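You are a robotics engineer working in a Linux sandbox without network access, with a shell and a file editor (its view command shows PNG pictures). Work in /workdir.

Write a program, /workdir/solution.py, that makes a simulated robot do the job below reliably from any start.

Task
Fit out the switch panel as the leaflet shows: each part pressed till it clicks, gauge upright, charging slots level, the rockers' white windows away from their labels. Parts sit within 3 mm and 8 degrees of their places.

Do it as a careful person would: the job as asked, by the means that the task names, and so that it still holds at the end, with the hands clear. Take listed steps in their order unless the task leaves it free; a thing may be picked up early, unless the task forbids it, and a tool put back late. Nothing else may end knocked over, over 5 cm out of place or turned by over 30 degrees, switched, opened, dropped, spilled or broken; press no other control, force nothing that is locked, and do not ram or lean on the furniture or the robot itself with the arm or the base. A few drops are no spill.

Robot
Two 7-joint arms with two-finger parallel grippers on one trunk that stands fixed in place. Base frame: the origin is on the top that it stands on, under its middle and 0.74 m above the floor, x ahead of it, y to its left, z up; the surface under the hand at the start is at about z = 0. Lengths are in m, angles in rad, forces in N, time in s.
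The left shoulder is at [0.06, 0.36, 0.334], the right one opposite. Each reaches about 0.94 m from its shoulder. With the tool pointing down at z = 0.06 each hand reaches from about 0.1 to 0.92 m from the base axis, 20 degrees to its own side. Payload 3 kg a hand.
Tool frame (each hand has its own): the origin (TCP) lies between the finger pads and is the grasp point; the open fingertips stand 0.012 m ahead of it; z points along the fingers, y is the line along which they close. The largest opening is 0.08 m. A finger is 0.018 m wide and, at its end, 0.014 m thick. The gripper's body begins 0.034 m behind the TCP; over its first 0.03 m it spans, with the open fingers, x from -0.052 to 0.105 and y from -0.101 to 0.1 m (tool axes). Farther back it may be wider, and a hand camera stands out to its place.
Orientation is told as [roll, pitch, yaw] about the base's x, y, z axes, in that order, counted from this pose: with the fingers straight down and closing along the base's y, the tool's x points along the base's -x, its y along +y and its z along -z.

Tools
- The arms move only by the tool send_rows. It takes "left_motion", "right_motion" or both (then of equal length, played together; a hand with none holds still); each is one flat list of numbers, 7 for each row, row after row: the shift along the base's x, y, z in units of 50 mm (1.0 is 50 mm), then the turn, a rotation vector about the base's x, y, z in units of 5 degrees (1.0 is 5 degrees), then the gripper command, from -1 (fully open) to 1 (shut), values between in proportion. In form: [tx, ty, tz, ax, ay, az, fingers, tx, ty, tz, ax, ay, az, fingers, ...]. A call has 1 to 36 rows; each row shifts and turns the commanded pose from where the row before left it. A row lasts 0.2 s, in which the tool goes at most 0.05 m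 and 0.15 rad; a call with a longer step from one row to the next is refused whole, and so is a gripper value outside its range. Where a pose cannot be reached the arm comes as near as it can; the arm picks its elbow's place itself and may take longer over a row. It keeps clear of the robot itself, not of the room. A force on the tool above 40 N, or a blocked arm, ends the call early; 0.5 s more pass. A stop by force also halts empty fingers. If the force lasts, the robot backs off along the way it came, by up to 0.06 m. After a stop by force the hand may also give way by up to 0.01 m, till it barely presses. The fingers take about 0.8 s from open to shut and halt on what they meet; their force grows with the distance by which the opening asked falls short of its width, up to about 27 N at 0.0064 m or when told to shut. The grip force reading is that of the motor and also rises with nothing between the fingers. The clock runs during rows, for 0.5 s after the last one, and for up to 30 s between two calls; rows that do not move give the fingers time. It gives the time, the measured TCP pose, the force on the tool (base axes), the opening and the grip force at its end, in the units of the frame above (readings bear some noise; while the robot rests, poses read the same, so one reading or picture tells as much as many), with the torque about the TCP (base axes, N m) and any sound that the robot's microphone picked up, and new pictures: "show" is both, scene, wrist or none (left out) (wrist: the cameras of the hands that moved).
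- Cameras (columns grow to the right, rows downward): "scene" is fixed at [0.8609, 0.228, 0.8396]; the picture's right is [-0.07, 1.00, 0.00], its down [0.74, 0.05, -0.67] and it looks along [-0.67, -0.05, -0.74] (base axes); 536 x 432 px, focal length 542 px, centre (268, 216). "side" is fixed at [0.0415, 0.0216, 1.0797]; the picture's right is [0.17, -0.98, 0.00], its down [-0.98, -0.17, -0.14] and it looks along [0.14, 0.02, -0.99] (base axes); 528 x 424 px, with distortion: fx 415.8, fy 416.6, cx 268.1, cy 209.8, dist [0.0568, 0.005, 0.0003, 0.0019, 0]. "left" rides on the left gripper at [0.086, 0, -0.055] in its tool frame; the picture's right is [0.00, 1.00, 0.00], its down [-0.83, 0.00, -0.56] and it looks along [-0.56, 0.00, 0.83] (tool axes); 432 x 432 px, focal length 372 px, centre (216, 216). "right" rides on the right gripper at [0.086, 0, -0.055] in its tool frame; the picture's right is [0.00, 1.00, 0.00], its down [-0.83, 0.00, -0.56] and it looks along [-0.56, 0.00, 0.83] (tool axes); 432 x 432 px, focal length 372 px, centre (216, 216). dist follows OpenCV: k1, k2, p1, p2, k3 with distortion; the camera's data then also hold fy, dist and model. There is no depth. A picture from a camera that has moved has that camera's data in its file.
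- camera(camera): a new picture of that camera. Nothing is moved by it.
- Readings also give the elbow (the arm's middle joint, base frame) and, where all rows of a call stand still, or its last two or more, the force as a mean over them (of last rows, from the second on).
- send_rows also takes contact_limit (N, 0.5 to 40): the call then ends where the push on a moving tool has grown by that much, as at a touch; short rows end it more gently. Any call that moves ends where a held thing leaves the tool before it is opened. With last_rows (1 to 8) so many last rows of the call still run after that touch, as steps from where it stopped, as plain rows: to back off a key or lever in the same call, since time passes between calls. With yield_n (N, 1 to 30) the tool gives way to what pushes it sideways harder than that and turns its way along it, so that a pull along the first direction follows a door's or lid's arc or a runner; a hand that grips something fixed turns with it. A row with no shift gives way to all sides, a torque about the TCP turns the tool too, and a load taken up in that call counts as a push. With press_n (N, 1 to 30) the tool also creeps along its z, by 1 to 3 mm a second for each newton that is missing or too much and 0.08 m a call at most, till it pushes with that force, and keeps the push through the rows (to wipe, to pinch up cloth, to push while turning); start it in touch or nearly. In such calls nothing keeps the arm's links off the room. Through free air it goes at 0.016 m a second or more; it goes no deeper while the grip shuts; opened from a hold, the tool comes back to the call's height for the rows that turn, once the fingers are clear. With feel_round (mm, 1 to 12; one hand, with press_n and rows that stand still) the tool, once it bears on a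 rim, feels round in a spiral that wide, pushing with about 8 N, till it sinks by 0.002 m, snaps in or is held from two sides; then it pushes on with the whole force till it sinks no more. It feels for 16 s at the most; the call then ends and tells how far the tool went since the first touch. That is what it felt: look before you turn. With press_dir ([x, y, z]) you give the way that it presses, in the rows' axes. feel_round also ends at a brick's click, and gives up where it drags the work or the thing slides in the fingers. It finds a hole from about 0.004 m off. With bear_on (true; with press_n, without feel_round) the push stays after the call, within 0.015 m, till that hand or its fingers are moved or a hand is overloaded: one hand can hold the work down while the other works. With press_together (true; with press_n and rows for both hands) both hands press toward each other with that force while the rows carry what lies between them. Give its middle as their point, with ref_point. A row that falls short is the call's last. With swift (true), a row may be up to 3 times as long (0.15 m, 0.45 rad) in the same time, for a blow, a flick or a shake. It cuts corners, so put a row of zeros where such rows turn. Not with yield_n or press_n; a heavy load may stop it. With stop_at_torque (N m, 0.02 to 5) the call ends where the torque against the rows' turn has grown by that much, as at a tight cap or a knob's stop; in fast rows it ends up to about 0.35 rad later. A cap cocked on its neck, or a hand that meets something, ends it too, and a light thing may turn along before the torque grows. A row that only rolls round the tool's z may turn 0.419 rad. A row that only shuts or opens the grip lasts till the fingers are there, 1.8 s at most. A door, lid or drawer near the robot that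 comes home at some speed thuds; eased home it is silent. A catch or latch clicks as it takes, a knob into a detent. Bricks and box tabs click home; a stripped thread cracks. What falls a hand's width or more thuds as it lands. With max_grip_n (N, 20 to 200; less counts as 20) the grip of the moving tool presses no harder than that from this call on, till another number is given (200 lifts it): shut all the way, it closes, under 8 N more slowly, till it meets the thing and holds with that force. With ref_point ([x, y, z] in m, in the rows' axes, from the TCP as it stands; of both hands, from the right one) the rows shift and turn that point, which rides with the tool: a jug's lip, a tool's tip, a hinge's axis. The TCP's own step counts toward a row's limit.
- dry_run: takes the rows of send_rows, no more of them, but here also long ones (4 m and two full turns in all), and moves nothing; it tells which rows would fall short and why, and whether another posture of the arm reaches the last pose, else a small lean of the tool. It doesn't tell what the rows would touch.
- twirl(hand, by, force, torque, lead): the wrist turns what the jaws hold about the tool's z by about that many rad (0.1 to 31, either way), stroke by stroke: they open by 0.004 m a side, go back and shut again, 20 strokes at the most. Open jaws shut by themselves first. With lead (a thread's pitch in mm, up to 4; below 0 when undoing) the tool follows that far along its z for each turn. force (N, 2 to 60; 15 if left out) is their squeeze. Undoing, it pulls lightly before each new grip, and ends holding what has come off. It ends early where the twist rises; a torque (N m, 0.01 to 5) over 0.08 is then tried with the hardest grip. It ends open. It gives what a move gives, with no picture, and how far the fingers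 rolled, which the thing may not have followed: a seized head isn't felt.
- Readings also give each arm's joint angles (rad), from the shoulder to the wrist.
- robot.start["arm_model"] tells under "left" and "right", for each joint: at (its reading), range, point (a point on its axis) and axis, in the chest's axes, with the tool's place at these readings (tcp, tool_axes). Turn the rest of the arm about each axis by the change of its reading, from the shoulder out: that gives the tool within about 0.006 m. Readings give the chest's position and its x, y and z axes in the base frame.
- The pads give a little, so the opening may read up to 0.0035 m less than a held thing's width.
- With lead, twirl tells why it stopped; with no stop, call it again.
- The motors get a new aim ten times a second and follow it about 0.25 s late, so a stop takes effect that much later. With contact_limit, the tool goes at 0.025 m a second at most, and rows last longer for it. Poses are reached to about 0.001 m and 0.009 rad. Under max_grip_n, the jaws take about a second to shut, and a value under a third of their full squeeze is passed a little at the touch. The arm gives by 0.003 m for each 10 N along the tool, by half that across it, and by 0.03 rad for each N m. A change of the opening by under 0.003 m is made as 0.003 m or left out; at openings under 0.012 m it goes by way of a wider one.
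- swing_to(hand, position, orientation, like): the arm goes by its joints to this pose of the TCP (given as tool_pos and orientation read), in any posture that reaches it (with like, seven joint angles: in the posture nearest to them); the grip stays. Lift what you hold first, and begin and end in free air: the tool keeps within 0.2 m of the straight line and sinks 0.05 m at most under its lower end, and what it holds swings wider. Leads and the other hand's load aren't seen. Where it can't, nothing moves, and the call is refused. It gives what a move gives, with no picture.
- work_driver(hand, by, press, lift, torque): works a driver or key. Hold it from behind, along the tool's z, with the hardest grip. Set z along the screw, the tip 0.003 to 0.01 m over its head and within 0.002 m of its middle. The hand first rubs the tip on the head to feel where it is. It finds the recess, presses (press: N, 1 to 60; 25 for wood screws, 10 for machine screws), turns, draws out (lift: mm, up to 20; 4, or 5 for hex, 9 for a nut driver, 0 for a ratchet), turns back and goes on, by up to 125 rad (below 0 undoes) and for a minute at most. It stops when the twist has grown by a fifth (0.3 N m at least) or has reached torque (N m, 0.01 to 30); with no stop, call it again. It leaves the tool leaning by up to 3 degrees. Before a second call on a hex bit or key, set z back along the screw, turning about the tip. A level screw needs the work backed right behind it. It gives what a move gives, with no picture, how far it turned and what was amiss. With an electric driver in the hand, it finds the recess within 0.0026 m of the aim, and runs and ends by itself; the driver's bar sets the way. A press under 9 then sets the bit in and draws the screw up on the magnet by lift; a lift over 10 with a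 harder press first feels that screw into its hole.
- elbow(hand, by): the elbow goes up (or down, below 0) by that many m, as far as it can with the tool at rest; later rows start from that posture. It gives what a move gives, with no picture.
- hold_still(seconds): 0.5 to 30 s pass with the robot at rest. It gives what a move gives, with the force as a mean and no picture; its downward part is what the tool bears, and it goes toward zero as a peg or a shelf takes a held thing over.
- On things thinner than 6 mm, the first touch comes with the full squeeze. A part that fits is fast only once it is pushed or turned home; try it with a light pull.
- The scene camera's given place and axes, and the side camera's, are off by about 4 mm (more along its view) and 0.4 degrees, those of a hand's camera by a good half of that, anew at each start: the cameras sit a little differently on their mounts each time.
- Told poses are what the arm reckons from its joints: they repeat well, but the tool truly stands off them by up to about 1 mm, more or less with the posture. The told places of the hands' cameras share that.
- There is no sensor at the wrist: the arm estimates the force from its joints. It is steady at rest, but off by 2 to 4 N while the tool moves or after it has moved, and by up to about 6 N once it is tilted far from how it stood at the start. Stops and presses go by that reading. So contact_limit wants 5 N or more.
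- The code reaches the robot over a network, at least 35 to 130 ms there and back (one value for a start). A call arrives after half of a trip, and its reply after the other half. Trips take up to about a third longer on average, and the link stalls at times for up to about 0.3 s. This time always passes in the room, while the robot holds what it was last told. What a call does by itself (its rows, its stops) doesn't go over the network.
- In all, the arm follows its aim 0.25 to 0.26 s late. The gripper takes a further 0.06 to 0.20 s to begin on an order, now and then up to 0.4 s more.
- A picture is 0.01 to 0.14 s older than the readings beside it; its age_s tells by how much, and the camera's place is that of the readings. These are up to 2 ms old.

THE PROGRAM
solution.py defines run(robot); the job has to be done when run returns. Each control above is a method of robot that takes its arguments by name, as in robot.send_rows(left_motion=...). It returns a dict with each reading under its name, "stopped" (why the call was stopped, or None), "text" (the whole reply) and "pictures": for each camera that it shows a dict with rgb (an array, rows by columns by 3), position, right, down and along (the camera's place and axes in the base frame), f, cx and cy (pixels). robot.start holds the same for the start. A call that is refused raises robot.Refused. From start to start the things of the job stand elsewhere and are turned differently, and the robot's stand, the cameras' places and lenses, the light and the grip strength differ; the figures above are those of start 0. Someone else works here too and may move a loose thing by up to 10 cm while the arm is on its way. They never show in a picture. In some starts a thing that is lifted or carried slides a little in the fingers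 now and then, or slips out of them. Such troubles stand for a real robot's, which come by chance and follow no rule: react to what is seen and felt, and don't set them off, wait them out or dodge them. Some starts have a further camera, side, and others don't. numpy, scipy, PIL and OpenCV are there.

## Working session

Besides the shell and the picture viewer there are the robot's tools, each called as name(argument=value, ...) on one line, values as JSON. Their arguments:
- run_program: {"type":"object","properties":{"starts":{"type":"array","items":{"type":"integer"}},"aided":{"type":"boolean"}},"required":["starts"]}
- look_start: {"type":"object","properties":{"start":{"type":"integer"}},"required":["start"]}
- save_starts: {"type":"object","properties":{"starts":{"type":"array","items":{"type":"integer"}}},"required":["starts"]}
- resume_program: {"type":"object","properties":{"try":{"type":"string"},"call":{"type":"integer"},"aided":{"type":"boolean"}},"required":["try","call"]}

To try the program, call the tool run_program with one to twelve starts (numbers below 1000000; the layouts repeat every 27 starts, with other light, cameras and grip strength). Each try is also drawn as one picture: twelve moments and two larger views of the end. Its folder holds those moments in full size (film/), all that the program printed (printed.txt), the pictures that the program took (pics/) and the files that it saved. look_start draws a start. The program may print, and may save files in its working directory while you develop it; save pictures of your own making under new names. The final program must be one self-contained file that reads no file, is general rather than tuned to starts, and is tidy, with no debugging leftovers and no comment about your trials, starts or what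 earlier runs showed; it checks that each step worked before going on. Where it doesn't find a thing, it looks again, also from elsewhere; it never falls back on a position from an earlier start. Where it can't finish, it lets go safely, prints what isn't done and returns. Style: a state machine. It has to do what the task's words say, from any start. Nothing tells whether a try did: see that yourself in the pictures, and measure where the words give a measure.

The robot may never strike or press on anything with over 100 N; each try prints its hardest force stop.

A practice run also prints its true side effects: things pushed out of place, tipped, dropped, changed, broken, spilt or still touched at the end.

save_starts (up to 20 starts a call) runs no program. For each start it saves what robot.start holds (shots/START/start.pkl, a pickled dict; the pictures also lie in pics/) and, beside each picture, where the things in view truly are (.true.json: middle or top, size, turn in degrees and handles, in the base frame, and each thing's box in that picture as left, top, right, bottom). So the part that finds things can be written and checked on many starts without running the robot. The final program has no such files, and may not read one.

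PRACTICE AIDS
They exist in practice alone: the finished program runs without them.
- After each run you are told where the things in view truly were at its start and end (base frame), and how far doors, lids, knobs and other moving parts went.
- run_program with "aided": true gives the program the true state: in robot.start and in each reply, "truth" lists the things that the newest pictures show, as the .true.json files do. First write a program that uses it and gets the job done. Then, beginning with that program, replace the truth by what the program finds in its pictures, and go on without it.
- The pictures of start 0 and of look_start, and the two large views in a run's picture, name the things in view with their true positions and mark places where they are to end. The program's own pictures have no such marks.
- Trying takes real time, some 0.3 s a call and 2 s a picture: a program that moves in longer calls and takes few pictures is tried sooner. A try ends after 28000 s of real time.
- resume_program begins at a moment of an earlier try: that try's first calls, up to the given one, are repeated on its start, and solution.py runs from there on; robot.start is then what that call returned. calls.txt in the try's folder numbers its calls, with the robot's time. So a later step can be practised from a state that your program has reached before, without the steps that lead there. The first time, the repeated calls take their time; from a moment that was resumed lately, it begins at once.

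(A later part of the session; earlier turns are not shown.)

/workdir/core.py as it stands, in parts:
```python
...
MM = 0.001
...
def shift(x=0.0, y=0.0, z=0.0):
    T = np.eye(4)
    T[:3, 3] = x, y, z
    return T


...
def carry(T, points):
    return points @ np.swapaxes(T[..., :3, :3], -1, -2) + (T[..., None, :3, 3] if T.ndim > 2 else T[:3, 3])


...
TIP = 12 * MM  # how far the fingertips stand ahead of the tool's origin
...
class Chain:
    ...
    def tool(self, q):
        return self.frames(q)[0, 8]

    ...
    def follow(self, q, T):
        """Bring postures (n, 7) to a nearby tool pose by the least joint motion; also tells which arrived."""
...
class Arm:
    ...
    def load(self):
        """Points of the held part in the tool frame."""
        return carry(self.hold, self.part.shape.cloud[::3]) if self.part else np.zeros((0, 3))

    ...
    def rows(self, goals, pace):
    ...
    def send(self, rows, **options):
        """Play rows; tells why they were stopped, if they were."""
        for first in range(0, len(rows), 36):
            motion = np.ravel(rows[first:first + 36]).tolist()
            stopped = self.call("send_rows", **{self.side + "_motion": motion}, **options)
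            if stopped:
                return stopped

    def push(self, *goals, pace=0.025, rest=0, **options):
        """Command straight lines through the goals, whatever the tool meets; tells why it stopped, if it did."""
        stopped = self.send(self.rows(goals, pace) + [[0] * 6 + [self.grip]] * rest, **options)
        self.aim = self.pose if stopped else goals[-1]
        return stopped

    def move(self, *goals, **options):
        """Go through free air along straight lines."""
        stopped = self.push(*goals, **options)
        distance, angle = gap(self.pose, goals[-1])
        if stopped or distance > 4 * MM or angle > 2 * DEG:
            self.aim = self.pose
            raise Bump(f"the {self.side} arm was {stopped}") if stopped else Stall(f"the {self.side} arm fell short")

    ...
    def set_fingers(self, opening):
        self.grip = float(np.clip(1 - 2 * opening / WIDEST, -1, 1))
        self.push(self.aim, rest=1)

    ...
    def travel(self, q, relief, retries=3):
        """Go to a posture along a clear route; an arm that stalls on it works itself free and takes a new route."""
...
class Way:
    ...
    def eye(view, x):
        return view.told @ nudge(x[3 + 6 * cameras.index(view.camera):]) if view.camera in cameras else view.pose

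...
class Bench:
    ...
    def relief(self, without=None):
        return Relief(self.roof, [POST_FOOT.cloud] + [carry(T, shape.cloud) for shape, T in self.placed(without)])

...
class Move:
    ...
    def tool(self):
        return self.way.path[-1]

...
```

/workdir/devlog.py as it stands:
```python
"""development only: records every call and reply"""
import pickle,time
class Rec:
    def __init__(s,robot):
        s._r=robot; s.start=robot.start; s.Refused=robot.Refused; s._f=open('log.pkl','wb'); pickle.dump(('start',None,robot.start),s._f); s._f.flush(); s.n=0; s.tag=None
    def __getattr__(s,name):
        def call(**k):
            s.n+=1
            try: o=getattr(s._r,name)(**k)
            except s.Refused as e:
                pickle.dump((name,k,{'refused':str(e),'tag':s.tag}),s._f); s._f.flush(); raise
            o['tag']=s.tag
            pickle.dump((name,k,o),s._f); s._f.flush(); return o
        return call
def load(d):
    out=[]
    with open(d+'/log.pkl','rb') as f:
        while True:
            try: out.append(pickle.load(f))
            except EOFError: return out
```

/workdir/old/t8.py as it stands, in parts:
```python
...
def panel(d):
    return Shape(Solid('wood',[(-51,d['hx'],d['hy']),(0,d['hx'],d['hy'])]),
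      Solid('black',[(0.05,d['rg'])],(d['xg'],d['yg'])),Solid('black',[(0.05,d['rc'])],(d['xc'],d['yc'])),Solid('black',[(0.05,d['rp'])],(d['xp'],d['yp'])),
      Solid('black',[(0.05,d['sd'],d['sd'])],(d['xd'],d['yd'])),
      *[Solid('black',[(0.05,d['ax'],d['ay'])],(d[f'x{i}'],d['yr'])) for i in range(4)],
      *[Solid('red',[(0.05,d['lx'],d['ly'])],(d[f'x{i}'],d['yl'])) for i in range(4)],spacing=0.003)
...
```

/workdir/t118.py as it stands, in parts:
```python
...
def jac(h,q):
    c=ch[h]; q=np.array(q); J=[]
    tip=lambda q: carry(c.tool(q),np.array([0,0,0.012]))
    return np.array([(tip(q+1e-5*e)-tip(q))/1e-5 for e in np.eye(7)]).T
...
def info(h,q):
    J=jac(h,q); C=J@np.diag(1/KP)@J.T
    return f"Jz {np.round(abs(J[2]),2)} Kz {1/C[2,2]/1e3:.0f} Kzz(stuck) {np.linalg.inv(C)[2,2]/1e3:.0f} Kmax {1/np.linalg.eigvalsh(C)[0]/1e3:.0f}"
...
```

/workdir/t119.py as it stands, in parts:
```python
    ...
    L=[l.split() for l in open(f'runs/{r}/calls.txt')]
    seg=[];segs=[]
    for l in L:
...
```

```bash
cd /workdir && export OPENBLAS_NUM_THREADS=1 && ls runs/045_start303/pics | sort -n | tail -24 | tr '\n' ' '; grep camera runs/045_start303/calls.txt | tail -12 | tr '\n' ' '; cat runs/045_start303/pics/443_right.json | tr -d ' \n' | head -c 500; sed -i 's|        f=glob.glob(f.runs/{r}/pics/{n:03d}_\*.json.)\[0\];|        f=files[cams.index(n)];|; s|^    seg=\[\];segs=\[\]|    seg=[];segs=[];cams=[int(l[0]) for l in L if l[3]=="camera"]; files=sorted((f for f in glob.glob(f"runs/{r}/pics/*.json") if "/000_" not in f),key=lambda f:int(f.split("/")[-1].split("_")[0])); print(len(cams),len(files))|' t119.py; python t119.py 045_start303 045_start38 045_start301 045_start300 045_start302 045_start203
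```

```text
1604_right.json 1604_right.png 1611_right.json 1611_right.png 1629_right.json 1629_right.png 1630_left.json 1630_left.png 1633_right.json 1633_right.png 1634_left.json 1634_left.png 1647_left.json 1647_left.png 1651_left.json 1651_left.png 1653_left.json 1653_left.png 1655_left.json 1655_left.png 1659_left.json 1659_left.png 1666_left.json 1666_left.png 1534 2492.8 s camera 1541 2509.4 s camera 1559 2538.2 s camera 1560 2538.3 s camera 1563 2540.7 s camera 1564 2540.8 s camera 1576 2558.2 s camera 1580 2561.3 s camera 1582 2563.7 s camera 1584 2566.0 s camera 1588 2573.9 s camera 1595 2584.8 s camera {"position":[0.3078,0.2814,0.1383],"right":[0.5984,0.8011,-0.0062],"down":[0.6647,-0.4923,0.562],"along":[0.4472,-0.3404,-0.8271],"f":371.5,"cx":216.0,"cy":216.0,"age_s":0.108}== 045_start303
362 362
161 left [0.305 0.07  0.073] lean nan Kz 18 [ 0.92  0.14 -0.04  2.78  0.03  0.23 -1.95] range 18-40
442 left [0.305 0.    0.074] lean 1 Kz 15 [ 1.05  0.23 -0.06  2.6   0.06  0.31 -2.92] range 15-27
640 left [ 0.306 -0.056  0.073] lean 0 Kz 12 [ 1.02  0.32  0.01  2.45  0.01  0.37 -3.24] range 12-20
837 right [ 0.306 -0.112  0.074] lean 8 Kz 23 [ 0.5   0.09  0.26  2.8  -0.32  0.37 -0.5 ] range 23-52
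876 left [ 0.306 -0.112  0.085] lean nan Kz 10 [ 1.13  0.38 -0.04  2.28  0.04  0.47 -1.55] range 10-15
1212 left [ 0.242 -0.1    0.087] lean 18 Kz 13 [ 0.54  0.38  0.5   2.54 -0.56  0.01 -3.16] range 11-18
1279 left [ 0.242 -0.042  0.079] lean 1 Kz 14 [ 1.12  0.23  0.02  2.6   0.    0.29 -0.42] range 14-26
1497 left [0.242 0.012 0.081] lean 16 Kz 19 [0.74 0.19 0.51 2.7  1.37 0.01 1.43] range 17-34
1588 left [0.241 0.069 0.08 ] lean 8 Kz 22 [ 1.15  0.05 -0.11  2.84  0.43  0.33  0.63] range 22-53
== 045_start38
196 196
97 left [0.297 0.004 0.073] lean 1 Kz 15 [ 0.97  0.22  0.01  2.62 -0.01  0.3  -2.04] range 15-29
131 left [0.225 0.008 0.073] lean 1 Kz 18 [ 1.17  0.15 -0.04  2.75  0.03  0.24  0.71] range 18-38
192 right [0.172 0.011 0.075] lean 1 Kz 18 [ 1.3   0.14 -0.02  2.76 -0.02  0.23 -1.79] range 18-38
377 right [0.116 0.013 0.075] lean 11 Kz 41 [-0.03  0.5   1.15  2.72 -0.79  0.39 -1.23] range 20-42
418 left [0.115 0.014 0.088] lean 18 Kz 51 [-0.18  0.54  1.32  2.71 -0.57  0.64 -1.95] range 23-55
622 right [0.134 0.078 0.082] lean 20 Kz 16 [ 1.1   0.25  0.25  2.5   0.58  0.52 -2.28] range 15-28
690 left [0.185 0.074 0.079] lean 9 Kz 62 [-0.38 -0.13  1.65  2.89  0.79  0.4  -2.68] range 31-63
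868 right [0.243 0.07  0.078] lean 1 Kz 13 [ 1.21  0.28 -0.04  2.5   0.08  0.36 -0.42] range 13-22
928 left [0.3   0.067 0.075] lean 12 Kz 20 [ 0.69  0.15  0.17  2.69  0.28  0.46 -2.6 ] range 20-43
== 045_start301
108 108
96 right [0.313 0.26  0.074] lean nan Kz 7 [ 0.85  0.76  0.37  1.71 -0.37  0.75 -1.55] range 7-8
132 right [0.316 0.189 0.072] lean nan Kz 8 [ 1.13  0.57 -0.    2.    0.01  0.58 -3.08] range 8-11
199 left [0.316 0.135 0.074] lean 10 Kz 25 [ 0.45  0.09  0.25  2.79 -0.02  0.45 -3.08] range 25-58
292 left [0.318 0.081 0.076] lean 10 Kz 18 [ 0.82  0.14  0.13  2.79  0.81  0.09 -1.39] range 18-40
325 left [0.316 0.079 0.087] lean 18 Kz 23 [ 0.35  0.15  0.41  2.63  0.28  0.61 -2.6 ] range 20-45
382 right [0.255 0.088 0.078] lean 1 Kz 12 [ 1.21  0.32 -0.05  2.44  0.02  0.38 -2.04] range 12-19
473 left [0.252 0.144 0.079] lean 18 Kz 77 [-0.46  0.3   0.85  2.76 -2.37 -0.09  1.19] range 29-83
570 right [0.252 0.199 0.079] lean 9 Kz 9 [ 1.03  0.59  0.23  1.93 -0.26  0.81 -3.33] range 9-11
658 right [0.25  0.257 0.082] lean 11 Kz 7 [ 1.46  0.64 -0.17  1.87 -0.15  0.61 -1.71] range 7-9
== 045_start300
112 112
123 left [ 0.315 -0.239  0.073] lean 0 Kz 7 [ 1.13  0.67  0.04  1.81 -0.05  0.67 -0.02] range 7-9
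164 left [ 0.316 -0.307  0.075] lean 9 Kz 6 [ 0.79  0.88  0.51  1.58 -0.72  0.73  1.11] range 6-7
253 left [ 0.316 -0.362  0.078] lean 10 Kz 6 [ 0.56  1.32  1.06  1.22 -1.02  1.06 -0.5 ] range 5-7
312 left [ 0.316 -0.42   0.052] lean 27 Kz 5 [ 0.75  1.28  0.72  1.18 -0.83  0.52 -3.16] range 4-5
320 left [ 0.316 -0.419  0.076] lean 26 Kz 5 [ 0.65  1.33  0.92  1.19 -1.07  0.64 -3.08] range 4-5
358 right [ 0.315 -0.418  0.087] lean 17 Kz 36 [-0.35 -0.11  0.18  2.98 -0.3   0.54 -0.34] range 36-77
445 left [ 0.252 -0.407  0.08 ] lean 9 Kz 6 [ 0.92  1.47  1.12  0.7  -0.99  1.37 -1.63] range 5-6
540 left [ 0.252 -0.351  0.08 ] lean 1 Kz 7 [ 0.63  1.27  1.07  1.29 -1.1   1.19 -1.39] range 6-7
647 left [ 0.252 -0.295  0.056] lean nan Kz 7 [ 1.1   0.8   0.21  1.64 -0.22  0.72 -1.71] range 7-8
655 left [ 0.25  -0.296  0.079] lean nan Kz 7 [ 1.09  0.75  0.22  1.66 -0.22  0.75 -1.71] range 6-8
757 left [ 0.25  -0.239  0.081] lean 17 Kz 8 [ 1.53  0.6  -0.24  1.97 -0.3   0.52 -1.55] range 7-9
== 045_start302
140 140
93 left [ 0.207 -0.096  0.074] lean 9 Kz 14 [ 1.68  0.34 -0.37  2.45 -0.1   0.4   1.75] range 13-21
129 left [ 0.277 -0.098  0.073] lean nan Kz 11 [ 1.12  0.36  0.    2.37 -0.    0.4  -2.2 ] range 11-17
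222 right [ 0.331 -0.098  0.075] lean 9 Kz 20 [ 0.99  0.14 -0.2   2.72  0.47  0.4  -2.44] range 20-43
321 right [ 0.391 -0.099  0.074] lean 9 Kz 15 [ 0.63  0.21 -0.04  2.68 -0.6   0.14  1.19] range 15-30
361 left [ 0.389 -0.099  0.084] lean 1 Kz 9 [ 0.96  0.45 -0.01  2.18  0.02  0.5  -0.83] range 9-13
454 left [ 0.379 -0.162  0.083] lean 14 Kz 8 [ 1.26  0.55 -0.22  2.06 -0.23  0.44  1.27] range 8-10
549 left [ 0.319 -0.161  0.081] lean 2 Kz 9 [ 1.17  0.49 -0.05  2.11 -0.    0.52  1.11] range 9-12
639 left [ 0.268 -0.16   0.079] lean 13 Kz 9 [ 1.38  0.45 -0.17  2.22 -0.33  0.42  1.51] range 9-13
802 left [ 0.207 -0.161  0.078] lean 1 Kz 10 [ 0.97  0.44  0.3   2.26 -0.28  0.46 -3.24] range 10-14
== 045_start203
109 109
93 left [0.304 0.072 0.073] lean nan Kz 19 [ 0.81  0.13  0.06  2.78 -0.01  0.23 -3.33] range 19-41
127 left [ 0.305 -0.     0.073] lean 0 Kz 15 [ 1.    0.24 -0.02  2.6  -0.02  0.3  -0.58] range 15-27
189 right [ 0.306 -0.056  0.075] lean nan Kz 17 [ 0.85  0.15  0.04  2.74 -0.01  0.25 -0.5 ] range 17-37
288 right [ 0.306 -0.111  0.075] lean 9 Kz 23 [ 0.56  0.09  0.21  2.79 -0.31  0.4  -0.5 ] range 23-52
327 left [ 0.303 -0.11   0.084] lean 0 Kz 10 [ 1.16  0.38 -0.06  2.29  0.04  0.47 -2.68] range 10-15
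395 left [ 0.241 -0.102  0.079] lean 13 Kz 11 [ 1.01  0.33  0.19  2.53  0.22  0.08 -0.58] range 11-18
488 left [ 0.241 -0.042  0.08 ] lean 19 Kz 16 [ 0.64  0.31  0.65  2.62  1.13 -0.09 -1.47] range 14-27
576 left [0.239 0.014 0.08 ] lean 2 Kz 18 [ 0.94  0.13  0.13  2.75 -0.2   0.27  1.27] range 17-37
669 right [0.243 0.068 0.082] lean 10 Kz 13 [ 1.27  0.26 -0.11  2.52 -0.46  0.32 -1.55] range 13-22/workdir/t119.py:23: RuntimeWarning: invalid value encountered in arccos
  print(n,h,T2[:3,3].round(3),f'lean {np.degrees(np.arccos(-T[2,2])):.0f}',w and f'Kz {kz(h,w.postures[-1]):.0f} {w.postures[-1].round(2)}',f'range {min(ks):.0f}-{max(ks):.0f}')
```

```bash
cd /workdir && export OPENBLAS_NUM_THREADS=1 && cat > probe_press.py <<'E'
import os
os.environ['OPENBLAS_NUM_THREADS']='1'
import sys,glob,pickle,re
sys.path.insert(0,'/workdir')
import core
from core import *
from devlog import Rec
KP=np.array([4500,4500,3500,3500,2000,2000,2000.])
def kz(c,q):
    tip=lambda q: c.tool(q)[2,3]
    return 1e-3/(np.array([(tip(q+1e-5*e)-tip(q))/1e-5 for e in np.eye(7)])**2/KP).sum()
def series(arm,touch0,n,rng):
    out=[];ks=[]
    for i in range(n):
        touch=shift(*rng.uniform(-1.5*MM,1.5*MM,2))@touch0
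        t0=arm.link.readings['clock']
        arm.push(shift(z=0.008)@touch); t1=arm.link.readings['clock']
        s=arm.send(arm.rows([shift(z=-22*MM)@touch],1.5*MM)+[[0,0,0.5,0,0,0,arm.grip]],contact_limit=[19,27][i%2],last_rows=1)
        m=re.search(r'limit at (\d+)',str(s))
        out.append((f'!{m.group(1)}' if m else '-' if not s else '?')+(f'({t1-t0:.1f})' if t1-t0>1.3 else '')); ks.append(kz(arm.chain,arm.q))
        arm.aim=arm.pose
    return f'Kz {min(ks):.0f}-{max(ks):.0f} '+''.join(out)
def run(robot):
    rec=Rec(robot); rng=np.random.default_rng(1)
    job=pickle.load(open(sorted(glob.glob('/workdir/runs/044_start202/st/*.pkl'))[-1],'rb'))[0]
    job.link.robot=rec; job.link.readings.update(robot.start)
    for a in job.arms: a.aim=a.pose; a.way_out=[]
    parts={p.name:p for p in job.bench.parts}
    cases=[('blue rocker',0,[0.435,0.223,0.798,2.742,1.131,-0.054,1.63],40),('red rocker',0,[0.54,0.38,0.5,2.54,-0.56,0.01,-3.16],16),('yellow rocker',0,[1.15,0.05,-0.11,2.84,0.43,0.33,0.63],16),
           ('green rocker',0,[0.64,0.31,0.65,2.62,1.13,-0.09,-1.47],20)]
    for name,side,q,n in cases:
        arm,part,q=job.arms[side],parts[name],np.array(q)
        T=arm.chain.tool(q); face=part.shape.corners[:,2].max()
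        tips=carry(T,np.array([[-8*MM,0,TIP],[0,0,TIP+MM],[8*MM,0,TIP]]))
        touch=shift(*(carry(job.bench.panel@part.seat,np.array([0,0,face]))-tips[tips[:,2].argmin()]))@T
        gate=shift(z=0.12)@touch
        for z in np.linspace(0,0.12,5): q=arm.chain.follow(q,shift(z=z)@touch)[0][0]
        arm.set_fingers(0); arm.travel(q,job.bench.relief()); arm.move(shift(z=0.03)@touch)
        print(name,arm.q,series(arm,touch,n,rng),flush=True)
        arm.push(gate)
E
```

```text
(no output)
```

resume_program(try="044_start202", call=678, aided=true)

```text
start 202: the program ran to its end; ended at 1433 s after 214 calls; force stops 0; side effects: none; picture: runs/048_start202/film.png
truly, at the start (base frame, m): switch panel middle [0.27, -0.015, 0.026], turned -90.0 degrees; battery gauge middle [0.274, -0.23, 0.02], turned -9.0 degrees; charging outlet middle [0.442, -0.14, 0.021], turned 82.0 degrees; power outlet middle [0.448, -0.224, 0.015], turned -106.0 degrees; dimmer unit middle [0.433, 0.047, 0.016], turned 107.0 degrees; dimmer knob middle [0.148, -0.252, 0.01], turned -44.0 degrees; yellow rocker switch middle [0.236, 0.248, 0.012], turned 102.0 degrees; blue rocker switch middle [0.124, 0.087, 0.012], turned 20.0 degrees; green rocker switch middle [0.391, 0.174, 0.012], turned 104.0 degrees; red rocker switch middle [0.444, -0.033, 0.012], turned 116.0 degrees; leaflet middle [0.599, -0.015, 0.133], turned -90.0 degrees; red hose tail middle [0.381, 0.44, 0.031], turned -90.0 degrees; strainer bowl middle [0.3, 0.355, 0.028], turned -90.0 degrees; yellow hose tail middle [0.327, 0.44, 0.031], turned -90.0 degrees; hose tail holder middle [0.3, 0.44, 0.01], turned -90.0 degrees; blue hose tail middle [0.273, 0.44, 0.031], turned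 -90.0 degrees
truly, at the end (base frame, m): switch panel middle [0.271, -0.014, 0.026], turned -90.0 degrees; battery gauge middle [0.306, 0.073, 0.043], turned -90.0 degrees; charging outlet middle [0.307, 0.002, 0.042], turned -89.0 degrees; power outlet middle [0.307, -0.053, 0.042], turned -104.0 degrees; dimmer unit middle [0.307, -0.109, 0.051], turned -90.0 degrees; dimmer knob middle [0.307, -0.109, 0.07], turned 161.0 degrees; yellow rocker switch middle [0.242, 0.07, 0.046], turned -90.0 degrees; blue rocker switch middle [0.242, 0.014, 0.046], turned -90.0 degrees; green rocker switch middle [0.243, -0.042, 0.046], turned -90.0 degrees; red rocker switch middle [0.243, -0.098, 0.046], turned -90.0 degrees; rack upright middle [0.267, -0.378, 0.058], turned -90.0 degrees; leaflet middle [0.599, -0.015, 0.133], turned -90.0 degrees; rack upright middle [0.267, -0.43, 0.058], turned -90.0 degrees; upright holder middle [0.26, -0.43, 0.012], turned -90.0 degrees; strainer bowl middle [0.3, 0.355, 0.028], turned -90.0 degrees
blue rocker [0.565 0.061 0.654 2.791 1.016 0.08  1.775] Kz 17-19 ----------------------------------------
red rocker [ 0.323  0.351  0.712  2.546 -0.614  0.089 -3.122] Kz 15-16 ----------------
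yellow rocker [ 1.15  -0.075 -0.14   2.875  0.297  0.414  0.742] Kz 20-21 ----------------
green rocker [ 0.939  0.159  0.332  2.651  1.045  0.056 -1.346] Kz 13-14 --------------------
```

```bash
cd /workdir && cat > t120.py <<'E'
import sys,glob,json
r=sys.argv[1]
L=[l.split() for l in open(f'runs/{r}/calls.txt')]
files=sorted((f for f in glob.glob(f"runs/{r}/pics/*.json") if "/000_" not in f),key=lambda f:int(f.split("/")[-1].split("_")[0]))
t=0;out=[];c=0;sw=0;last=0
for l in L:
    d=float(l[1])-t; t=float(l[1]); k=l[3]
    if k=='swing_to':
        sw+=1
        if d<1.0 or d>6: out.append(f'[sw{d:.1f}]')
        continue
    if sw: out.append(f'w{sw}'); sw=0
    if k=='camera':
        f=files[c]; c+=1; z=json.load(open(f))['position'][2]
        out.append(('L' if 'left' in f else 'R') if z>0.36 else ('l' if 'left' in f else 'r'))
    elif k=='dry_run': out.append('d')
    else: out.append(f'{d:.1f}')
    if int(l[0])>=last+100: out.append(f'\n#{l[0]}:'); last=int(l[0])
print(' '.join(out))
E
python t120.py 045_start303
```

```text
1.7 1.1 w6 L w1 L w1 L w1 L w1 L w4 L w2 L w1 L w2 L w1 L w2 L w3 R w1 R w1 R w1 R w1 R w4 R w2 R w1 R w2 R w1 R w2 R [sw30.5] w3 L w1 L w1 L w1 L w1 L w4 L w2 L w1 L w2 L w1 L w2 L w3 R w1 R 
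#101: w1 R w1 R w1 R w4 R w4 R w1 R w2 R w1 R w2 R w1 22.2 w6 d 1.9 l d 1.0 1.0 2.2 1.9 2.4 w6 d 1.2 l d 1.1 0.9 l 5.5 1.2 1.7 l 2.3 1.0 4.5 0.7 5.0 0.7 1.0 1.6 l 2.0 2.5 w6 d 1.2 r d 1.0 0.9 2.3 1.8 1.3 1.2 w5 L w1 L w1 L w1 L w1 L 
#202: w4 L w2 L w1 L w2 L w2 L w2 L w4 L w2 L w1 L w4 L w1 L w4 R w1 R w1 R w1 R w1 R w4 R w2 R w1 R w2 R w1 R w1 R w2 19.1 w4 d 1.2 l d 1.0 1.2 2.2 1.9 1.2 1.1 w6 L w1 L w1 L w1 L w1 L w4 L 
#305: w2 L w1 L w2 L w1 L w2 L w4 L w1 L w1 L w4 L w1 L w4 R w1 R w1 R w1 R w1 R w4 R w2 R w1 R w2 R w1 R w2 R w1 18.6 w4 d 1.9 r d 0.9 1.2 2.2 1.9 1.6 [sw7.6] w1 d 1.2 1.1 1.3 1.2 1.1 r 1.0 r 1.0 15.5 w4 d 1.3 r d 1.0 1.1 2.3 1.3 1.6 
#405: w4 d 0.7 2.1 w2 d 1.6 r l 1.7 0.9 r l 2.8 1.2 1.3 1.6 1.4 w4 d 1.2 l d 1.0 0.9 l 5.6 1.2 0.9 l 2.2 0.9 4.4 0.7 4.9 0.8 0.9 1.6 l 1.8 1.7 w6 d 1.4 r d 0.9 1.2 2.2 1.4 1.5 [sw6.6] w8 L w1 L w1 L w1 L w1 L w4 L w2 L w1 L w2 L w1 L w1 L w2 L 
#505: w1 L w2 L w4 L w1 L w2 L w2 L w1 L w4 R w1 R w1 R w1 R w1 R w4 R w2 R w1 R w2 R w1 R w1 R w2 20.2 w3 d 2.0 r d 1.0 0.9 2.3 1.3 1.6 [sw8.7] w2 d 1.1 1.0 1.3 1.2 1.1 r 0.9 r 1.0 16.7 w2 d 1.2 r d 1.0 0.9 2.3 1.3 1.6 w4 d 0.8 1.1 w4 d 
#606: 1.6 r l 1.5 0.9 r l 2.5 1.4 1.3 1.8 1.4 w5 d 1.1 l d 1.0 0.9 l 1.9 l 1.9 l 1.8 l 5.7 1.2 1.0 l 2.3 1.0 4.5 0.7 5.2 0.7 1.0 1.3 l 1.9 3.1 w4 d 1.1 l d 1.0 1.0 2.2 1.7 1.4 2.2 w8 L w1 L w1 L w1 L w1 L w4 L w2 L w1 L w2 L w4 L w1 L w4 L 
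#707: w1 L w1 L w1 L w6 R w1 R w1 R w1 R w1 R w4 R w2 R w1 R w2 R w1 R w2 R w1 R w1 31.4 w5 d 2.7 l d 1.0 0.9 2.3 1.3 2.4 w6 d 1.1 1.0 1.3 1.2 1.2 l 1.0 l 0.9 3.4 w4 d 1.2 l d 1.0 1.0 2.2 1.4 1.5 w1 d 0.8 1.1 w2 d 1.8 l r 2.7 0.8 l 
#807: r 2.7 2.1 1.3 1.8 1.2 [sw6.1] w9 d 1.1 r d 1.7 1.0 r 3.0 r 2.2 r 5.1 1.2 0.9 r 2.3 1.0 4.2 0.8 0.9 1.4 r 2.0 3.1 w6 d 2.0 l d 0.9 1.4 2.2 1.2 1.6 w4 d 1.1 l d 1.2 0.9 l 3.8 1.2 1.0 l 2.6 0.8 4.9 0.7 5.3 0.8 0.8 1.4 l 2.3 2.6 w7 d 1.2 r d 0.9 1.0 2.2 1.4 1.6 1.5 2.6 d 1.3 
#907: r 1.5 w6 L w1 L w1 L w1 L w1 L w4 L w2 L w1 L w2 L w1 L w1 L w4 L w1 L w1 L w1 L w1 L w1 L w1 L w1 L w5 R w1 R w1 R w1 R w1 R w1 R w2 R w1 R w2 R w4 R w1 R w1 24.0 w3 d 1.2 l d 1.0 1.0 2.2 1.9 1.6 w2 d 
#1008: 1.2 1.0 1.3 1.4 1.1 l 1.0 l 1.0 6.5 w7 d 1.1 r d 0.9 1.0 2.2 1.4 1.6 1.4 w6 L w1 L w1 L w1 L w2 L w4 L w2 L w1 L w2 L w1 L w1 L w1 L w4 L w1 L w2 L w1 L w1 L w4 L w1 L w4 R w1 R w1 R w1 R w2 R w2 R 
#1108: w1 R w2 R w4 R w1 R w1 23.7 w4 d 2.0 r d 1.0 0.9 2.3 1.4 1.5 [sw6.3] w3 d 1.2 0.9 1.4 1.2 1.1 r 0.9 r 1.0 6.7 w2 d 1.2 r d 1.0 1.0 2.2 1.2 1.6 w4 d 0.7 1.2 w4 d 2.4 r l 1.6 0.8 r l 3.2 1.2 1.3 1.6 1.9 w11 d 1.1 l d 1.0 1.0 l 2.2 l 2.3 l 2.3 l 
#1208: 5.5 1.2 0.9 l 2.6 1.0 4.8 0.7 1.0 1.3 l 2.2 4.2 w6 d 1.1 r d 0.9 1.0 2.2 1.9 1.5 w5 d 0.8 1.0 w4 d 1.8 r l 1.5 1.0 r l 2.7 1.7 1.3 1.8 1.4 w5 d 1.3 l d 1.7 1.0 l 2.3 l 5.7 1.2 0.9 l 2.4 0.9 5.0 0.8 1.0 1.5 l 2.3 2.3 w1 d 1.2 l d 0.9 1.1 2.3 1.9 1.6 w2 d 1.2 0.9 1.5 1.4 1.1 l 0.9 
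#1308: l 1.0 8.0 w6 d 1.2 r d 0.9 1.2 2.3 1.6 1.6 w3 d 0.7 1.2 w2 d 1.7 r l 1.5 0.7 r l 2.6 1.7 1.2 1.5 1.3 1.4 1.3 w9 L w1 L w1 L w1 L w2 L w4 L w2 L w2 L w2 L w1 L w2 L w2 L w1 L w1 L w1 L w1 L w2 L w4 L w1 L 
#1408: w4 R w1 R w1 R w1 R w1 R w4 R w2 R w1 R w4 R w1 R w1 R w2 19.7 w4 d 1.1 r d 0.9 1.2 2.2 1.4 1.7 w2 d 0.8 1.6 w4 d 1.8 r l 1.8 1.0 r l 3.0 1.9 1.2 1.6 1.5 w6 d 1.3 l d 0.9 1.0 l 2.3 l 5.8 1.2 1.2 l 2.7 1.0 4.1 1.7 1.0 1.5 l 2.2 4.6 w7 d 
#1514: 1.2 r d 1.0 0.9 2.2 1.8 1.6 w3 d 1.2 0.9 1.4 1.1 1.2 r 1.0 r 0.9 8.6 w2 d 1.9 r d 1.0 0.9 2.3 1.6 2.4 w4 d 0.8 1.1 w2 d 1.6 r l 1.4 1.0 r l 2.6 1.3 1.2 1.6 1.3 w4 d 1.2 l d 0.9 1.0 l 2.3 l 2.2 l 5.7 1.2 0.9 l 2.5 1.0 4.3 0.7 1.0 1.4 l 2.3
```

```bash
cd /workdir && export OPENBLAS_NUM_THREADS=1 && cat > t121.py <<'E'
import sys,devlog,glob,os,re,numpy as np,collections
from t118 import jac,KP
cnt=collections.Counter()
for d in sorted(sum((glob.glob(a) for a in sys.argv[1:]),[])):
    if not (os.path.exists(d+'/log.pkl') and os.path.exists(d+'/trace.txt')): continue
    tr=[(int(l.split()[0]),l.split()[2],l.split('[')[1].split(']')[0]) for l in open(d+'/trace.txt') if re.match(r'\d+ t=',l)]
    if not tr or tr[0][0]>0: continue
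    try: L=devlog.load(d)
    except Exception as e: print(d,'bad'); continue
    for t in tr: cnt[t[1]]+=1
    for i,(n,k,o) in enumerate(L):
        m=re.search(r'limit at (\d+)',str(o.get('stopped')))
        if m:
            h='left' if 'left hand' in o['stopped'] or k.get('hand')=='left' else 'right'
            st=[t for t in tr if t[0]<i][-1]
            print(d[5:],i,st[1:],n,m.group(1),'N',o.get('heard'),f"Kz {1e-3/(jac(h,o[h+'_joint angles'])[2]**2/KP).sum():.0f}",o[h+'_width'])
print(dict(cnt))
E
ls -d runs/*/log.pkl | wc -l; time python t121.py 'runs/0[1-4]*'
```

```text
77
015_start42 88 ('press', 'gauge') send_rows 62 N snap Kz 21 0.0544
016_start31 189 ('press', 'charging outlet') send_rows 40 N None Kz 8 0.0346
016_start31 253 ('press', 'power outlet') send_rows 40 N None Kz 9 0.0321
019_start32 210 ('press', 'power outlet') send_rows 40 N snap Kz 19 0.0311
019_start32 898 ('tap', 'green rocker') send_rows 42 N None Kz 8 0.0002
019_start32 910 ('tap', 'green rocker') send_rows 47 N None Kz 9 0.0
019_start34 984 ('press', 'blue rocker') send_rows 40 N snap Kz 14 0.0199
019_start36 754 ('lower', 'green rocker') send_rows 40 N None Kz 18 0.0357
023_start39 481 ('press', 'green rocker') send_rows 40 N snap Kz 28 0.0359
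032_start79 372 ('press', 'dimmer') send_rows 40 N snap Kz 14 0.0328
034_start64 543 ('tap', 'red rocker') send_rows 43 N snap Kz 7 0.0
035_start55 238 ('press', 'power outlet') send_rows 40 N None Kz 11 0.0321
039_start38 512 ('press', 'red rocker') send_rows 113 N snap Kz 26 0.036
044_start200 630 ('press', 'green rocker') send_rows 44 N snap Kz 62 0.0
044_start203 299 ('press', 'dimmer') send_rows 63 N None Kz 39 0.0129
044_start203 300 ('press', 'dimmer') send_rows 40 N None Kz 40 0.0129
044_start204 369 ('press', 'knob') send_rows 40 N snap Kz 35 0.0003
{'raise_hands': 67, 'survey': 205, 'choose': 1089, 'approach': 961, 'recover': 402, 'inspect': 892, 'pick': 857, 'decide': 1291, 'carry_to_seat': 562, 'sight': 533, 'align': 562, 'lower': 557, 'press': 500, 'check': 577, 'hold_out': 439, 'hand_over': 369, 'lay_down': 285, 'finish': 49, 'report': 49, 'tap': 29, 'release': 49}
real	0m21.209s
user	0m9.520s
sys	0m3.612s
```

```bash
cd /workdir && cat > solution.py <<'E'
def run(robot):
    s=robot.start
    print({k:v for k,v in s.items() if k in('clock','stopped','heard') or 'joint angles' in k or 'tool_pos' in k})
E
```

```text
(no output)
```

resume_program(try="045_start303", call=839)

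```text
start 303: the program ran to its end; ended at 1407 s after 0 calls; force stops 0; side effects: none; picture: runs/049_start303/film.png
truly, at the start (base frame, m): switch panel middle [0.27, -0.015, 0.026], turned -90.0 degrees; battery gauge middle [0.272, -0.255, 0.02], turned 107.0 degrees; charging outlet middle [0.142, 0.069, 0.021], turned -22.0 degrees; power outlet middle [0.428, -0.054, 0.015], turned 26.0 degrees; dimmer unit middle [0.197, -0.281, 0.016], turned -67.0 degrees; dimmer knob middle [0.396, -0.266, 0.01], turned -89.0 degrees; yellow rocker switch middle [0.21, 0.252, 0.012], turned 166.0 degrees; blue rocker switch middle [0.374, -0.198, 0.012], turned -147.0 degrees; green rocker switch middle [0.203, 0.182, 0.012], turned -88.0 degrees; red rocker switch middle [0.386, 0.014, 0.012], turned -10.0 degrees; strainer bowl middle [0.3, 0.355, 0.028], turned -90.0 degrees; leaflet middle [0.593, 0.027, 0.133], turned -89.0 degrees; heat gun switch middle [0.867, -0.124, 0.219], turned to -24.0 degrees (shut -24.0, open 24.0); strainer screen middle [0.22, 0.355, 0.026], turned -90.0 degrees; bench rag middle [0.9, -0.258, 0.162], its own corners [[0.999, -0.288, 0.161], [0.999, -0.288, 0.163], [0.803, -0.286, 0.163], [0.801, -0.286, 0.161]], 66% lying open; heat gun middle [0.892, -0.057, 0.193], turned 82.0 degrees
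truly, at the end (base frame, m): switch panel middle [0.271, -0.015, 0.026], turned -90.0 degrees; battery gauge middle [0.307, 0.071, 0.043], turned -90.0 degrees; charging outlet middle [0.307, 0.0, 0.042], turned -91.0 degrees; power outlet middle [0.307, -0.055, 0.042], turned -110.0 degrees; dimmer unit middle [0.211, -0.307, 0.016], turned -105.0 degrees; dimmer knob middle [0.396, -0.266, 0.01], turned -89.0 degrees; yellow rocker switch middle [0.21, 0.252, 0.012], turned 166.0 degrees; blue rocker switch middle [0.374, -0.198, 0.012], turned -147.0 degrees; green rocker switch middle [0.203, 0.182, 0.012], turned -88.0 degrees; red rocker switch middle [0.386, 0.014, 0.012], turned -10.0 degrees; rack upright middle [0.267, -0.378, 0.058], turned -90.0 degrees; leaflet middle [0.593, 0.027, 0.133], turned -89.0 degrees; rack upright middle [0.267, -0.43, 0.058], turned -90.0 degrees; upright holder middle [0.26, -0.43, 0.012], turned -90.0 degrees; rack upright middle [0.267, -0.482, 0.058], turned -90.0 degrees; rack back board middle [0.39, -0.495, 0.049], turned -90.0 degrees
truly, parts that move: heat gun switch turns from -24 (shut) to 24 (open) degrees: -24 at the start, -24 to -24 on the way, -24 at the end
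{'stopped': None, 'clock': 1406.8, 'left_tool_pos': [0.2136, 0.7538, 0.5029], 'left_joint angles': [-1.243, -0.449, 0.033, 2.098, 0.017, 1.452, -0.812], 'right_tool_pos': [0.3056, -0.1183, 0.09], 'right_joint angles': [-0.705, -0.531, 1.745, 2.765, 0.888, 0.606, -1.361]}
```

```bash
cd /workdir && export OPENBLAS_NUM_THREADS=1 && python - <<'E'
from t118 import *
q=[-0.705, -0.531, 1.745, 2.765, 0.888, 0.606, -1.361]
print(info('right',q), np.linalg.norm(jac('right',q)[2]))
import glob,re
# leverage and Kz at all logged fingertip presses
for d in sorted(glob.glob('runs/044*')):
    L=devlog.load(d); out=[]
    for n,k,o in L:
        if n=='send_rows' and k.get('contact_limit')==6 and np.sum(k.get('left_motion',k.get('right_motion'))[2::7])<0:
            h='left' if 'left_motion' in k else 'right'; J=jac(h,o[h+'_joint angles'])[2]
            out.append(f"{np.linalg.norm(J):.2f}/{1e-3/(J**2/KP).sum():.0f}")
    print(d[5:],' '.join(out))
E
```

```text
Jz [0.   0.03 0.17 0.19 0.01 0.08 0.  ] Kz 46 Kzz(stuck) 396 Kmax 484 0.26822630855573093
044_start200 0.52/15 0.48/18 0.47/18 0.28/41 0.29/40 0.37/26 0.24/61 0.53/14 0.39/26
044_start201 0.58/12 0.47/18 0.38/26 0.52/15 0.32/36 0.52/14 0.36/26 0.44/19 0.53/14
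044_start202 0.46/18 0.52/15 0.52/15 0.56/13 0.64/10 0.29/46 0.49/16 0.45/19 0.30/42
044_start203 0.46/19 0.49/17 0.31/36 0.30/39
044_start204 0.42/21 0.52/15 0.48/17 0.33/30 0.32/35 0.30/40 0.37/27 0.48/17 0.45/20
044_start205 0.51/15 0.49/17 0.58/12 0.68/9 0.69/9 0.63/10 0.58/12 0.47/18 0.52/15
```

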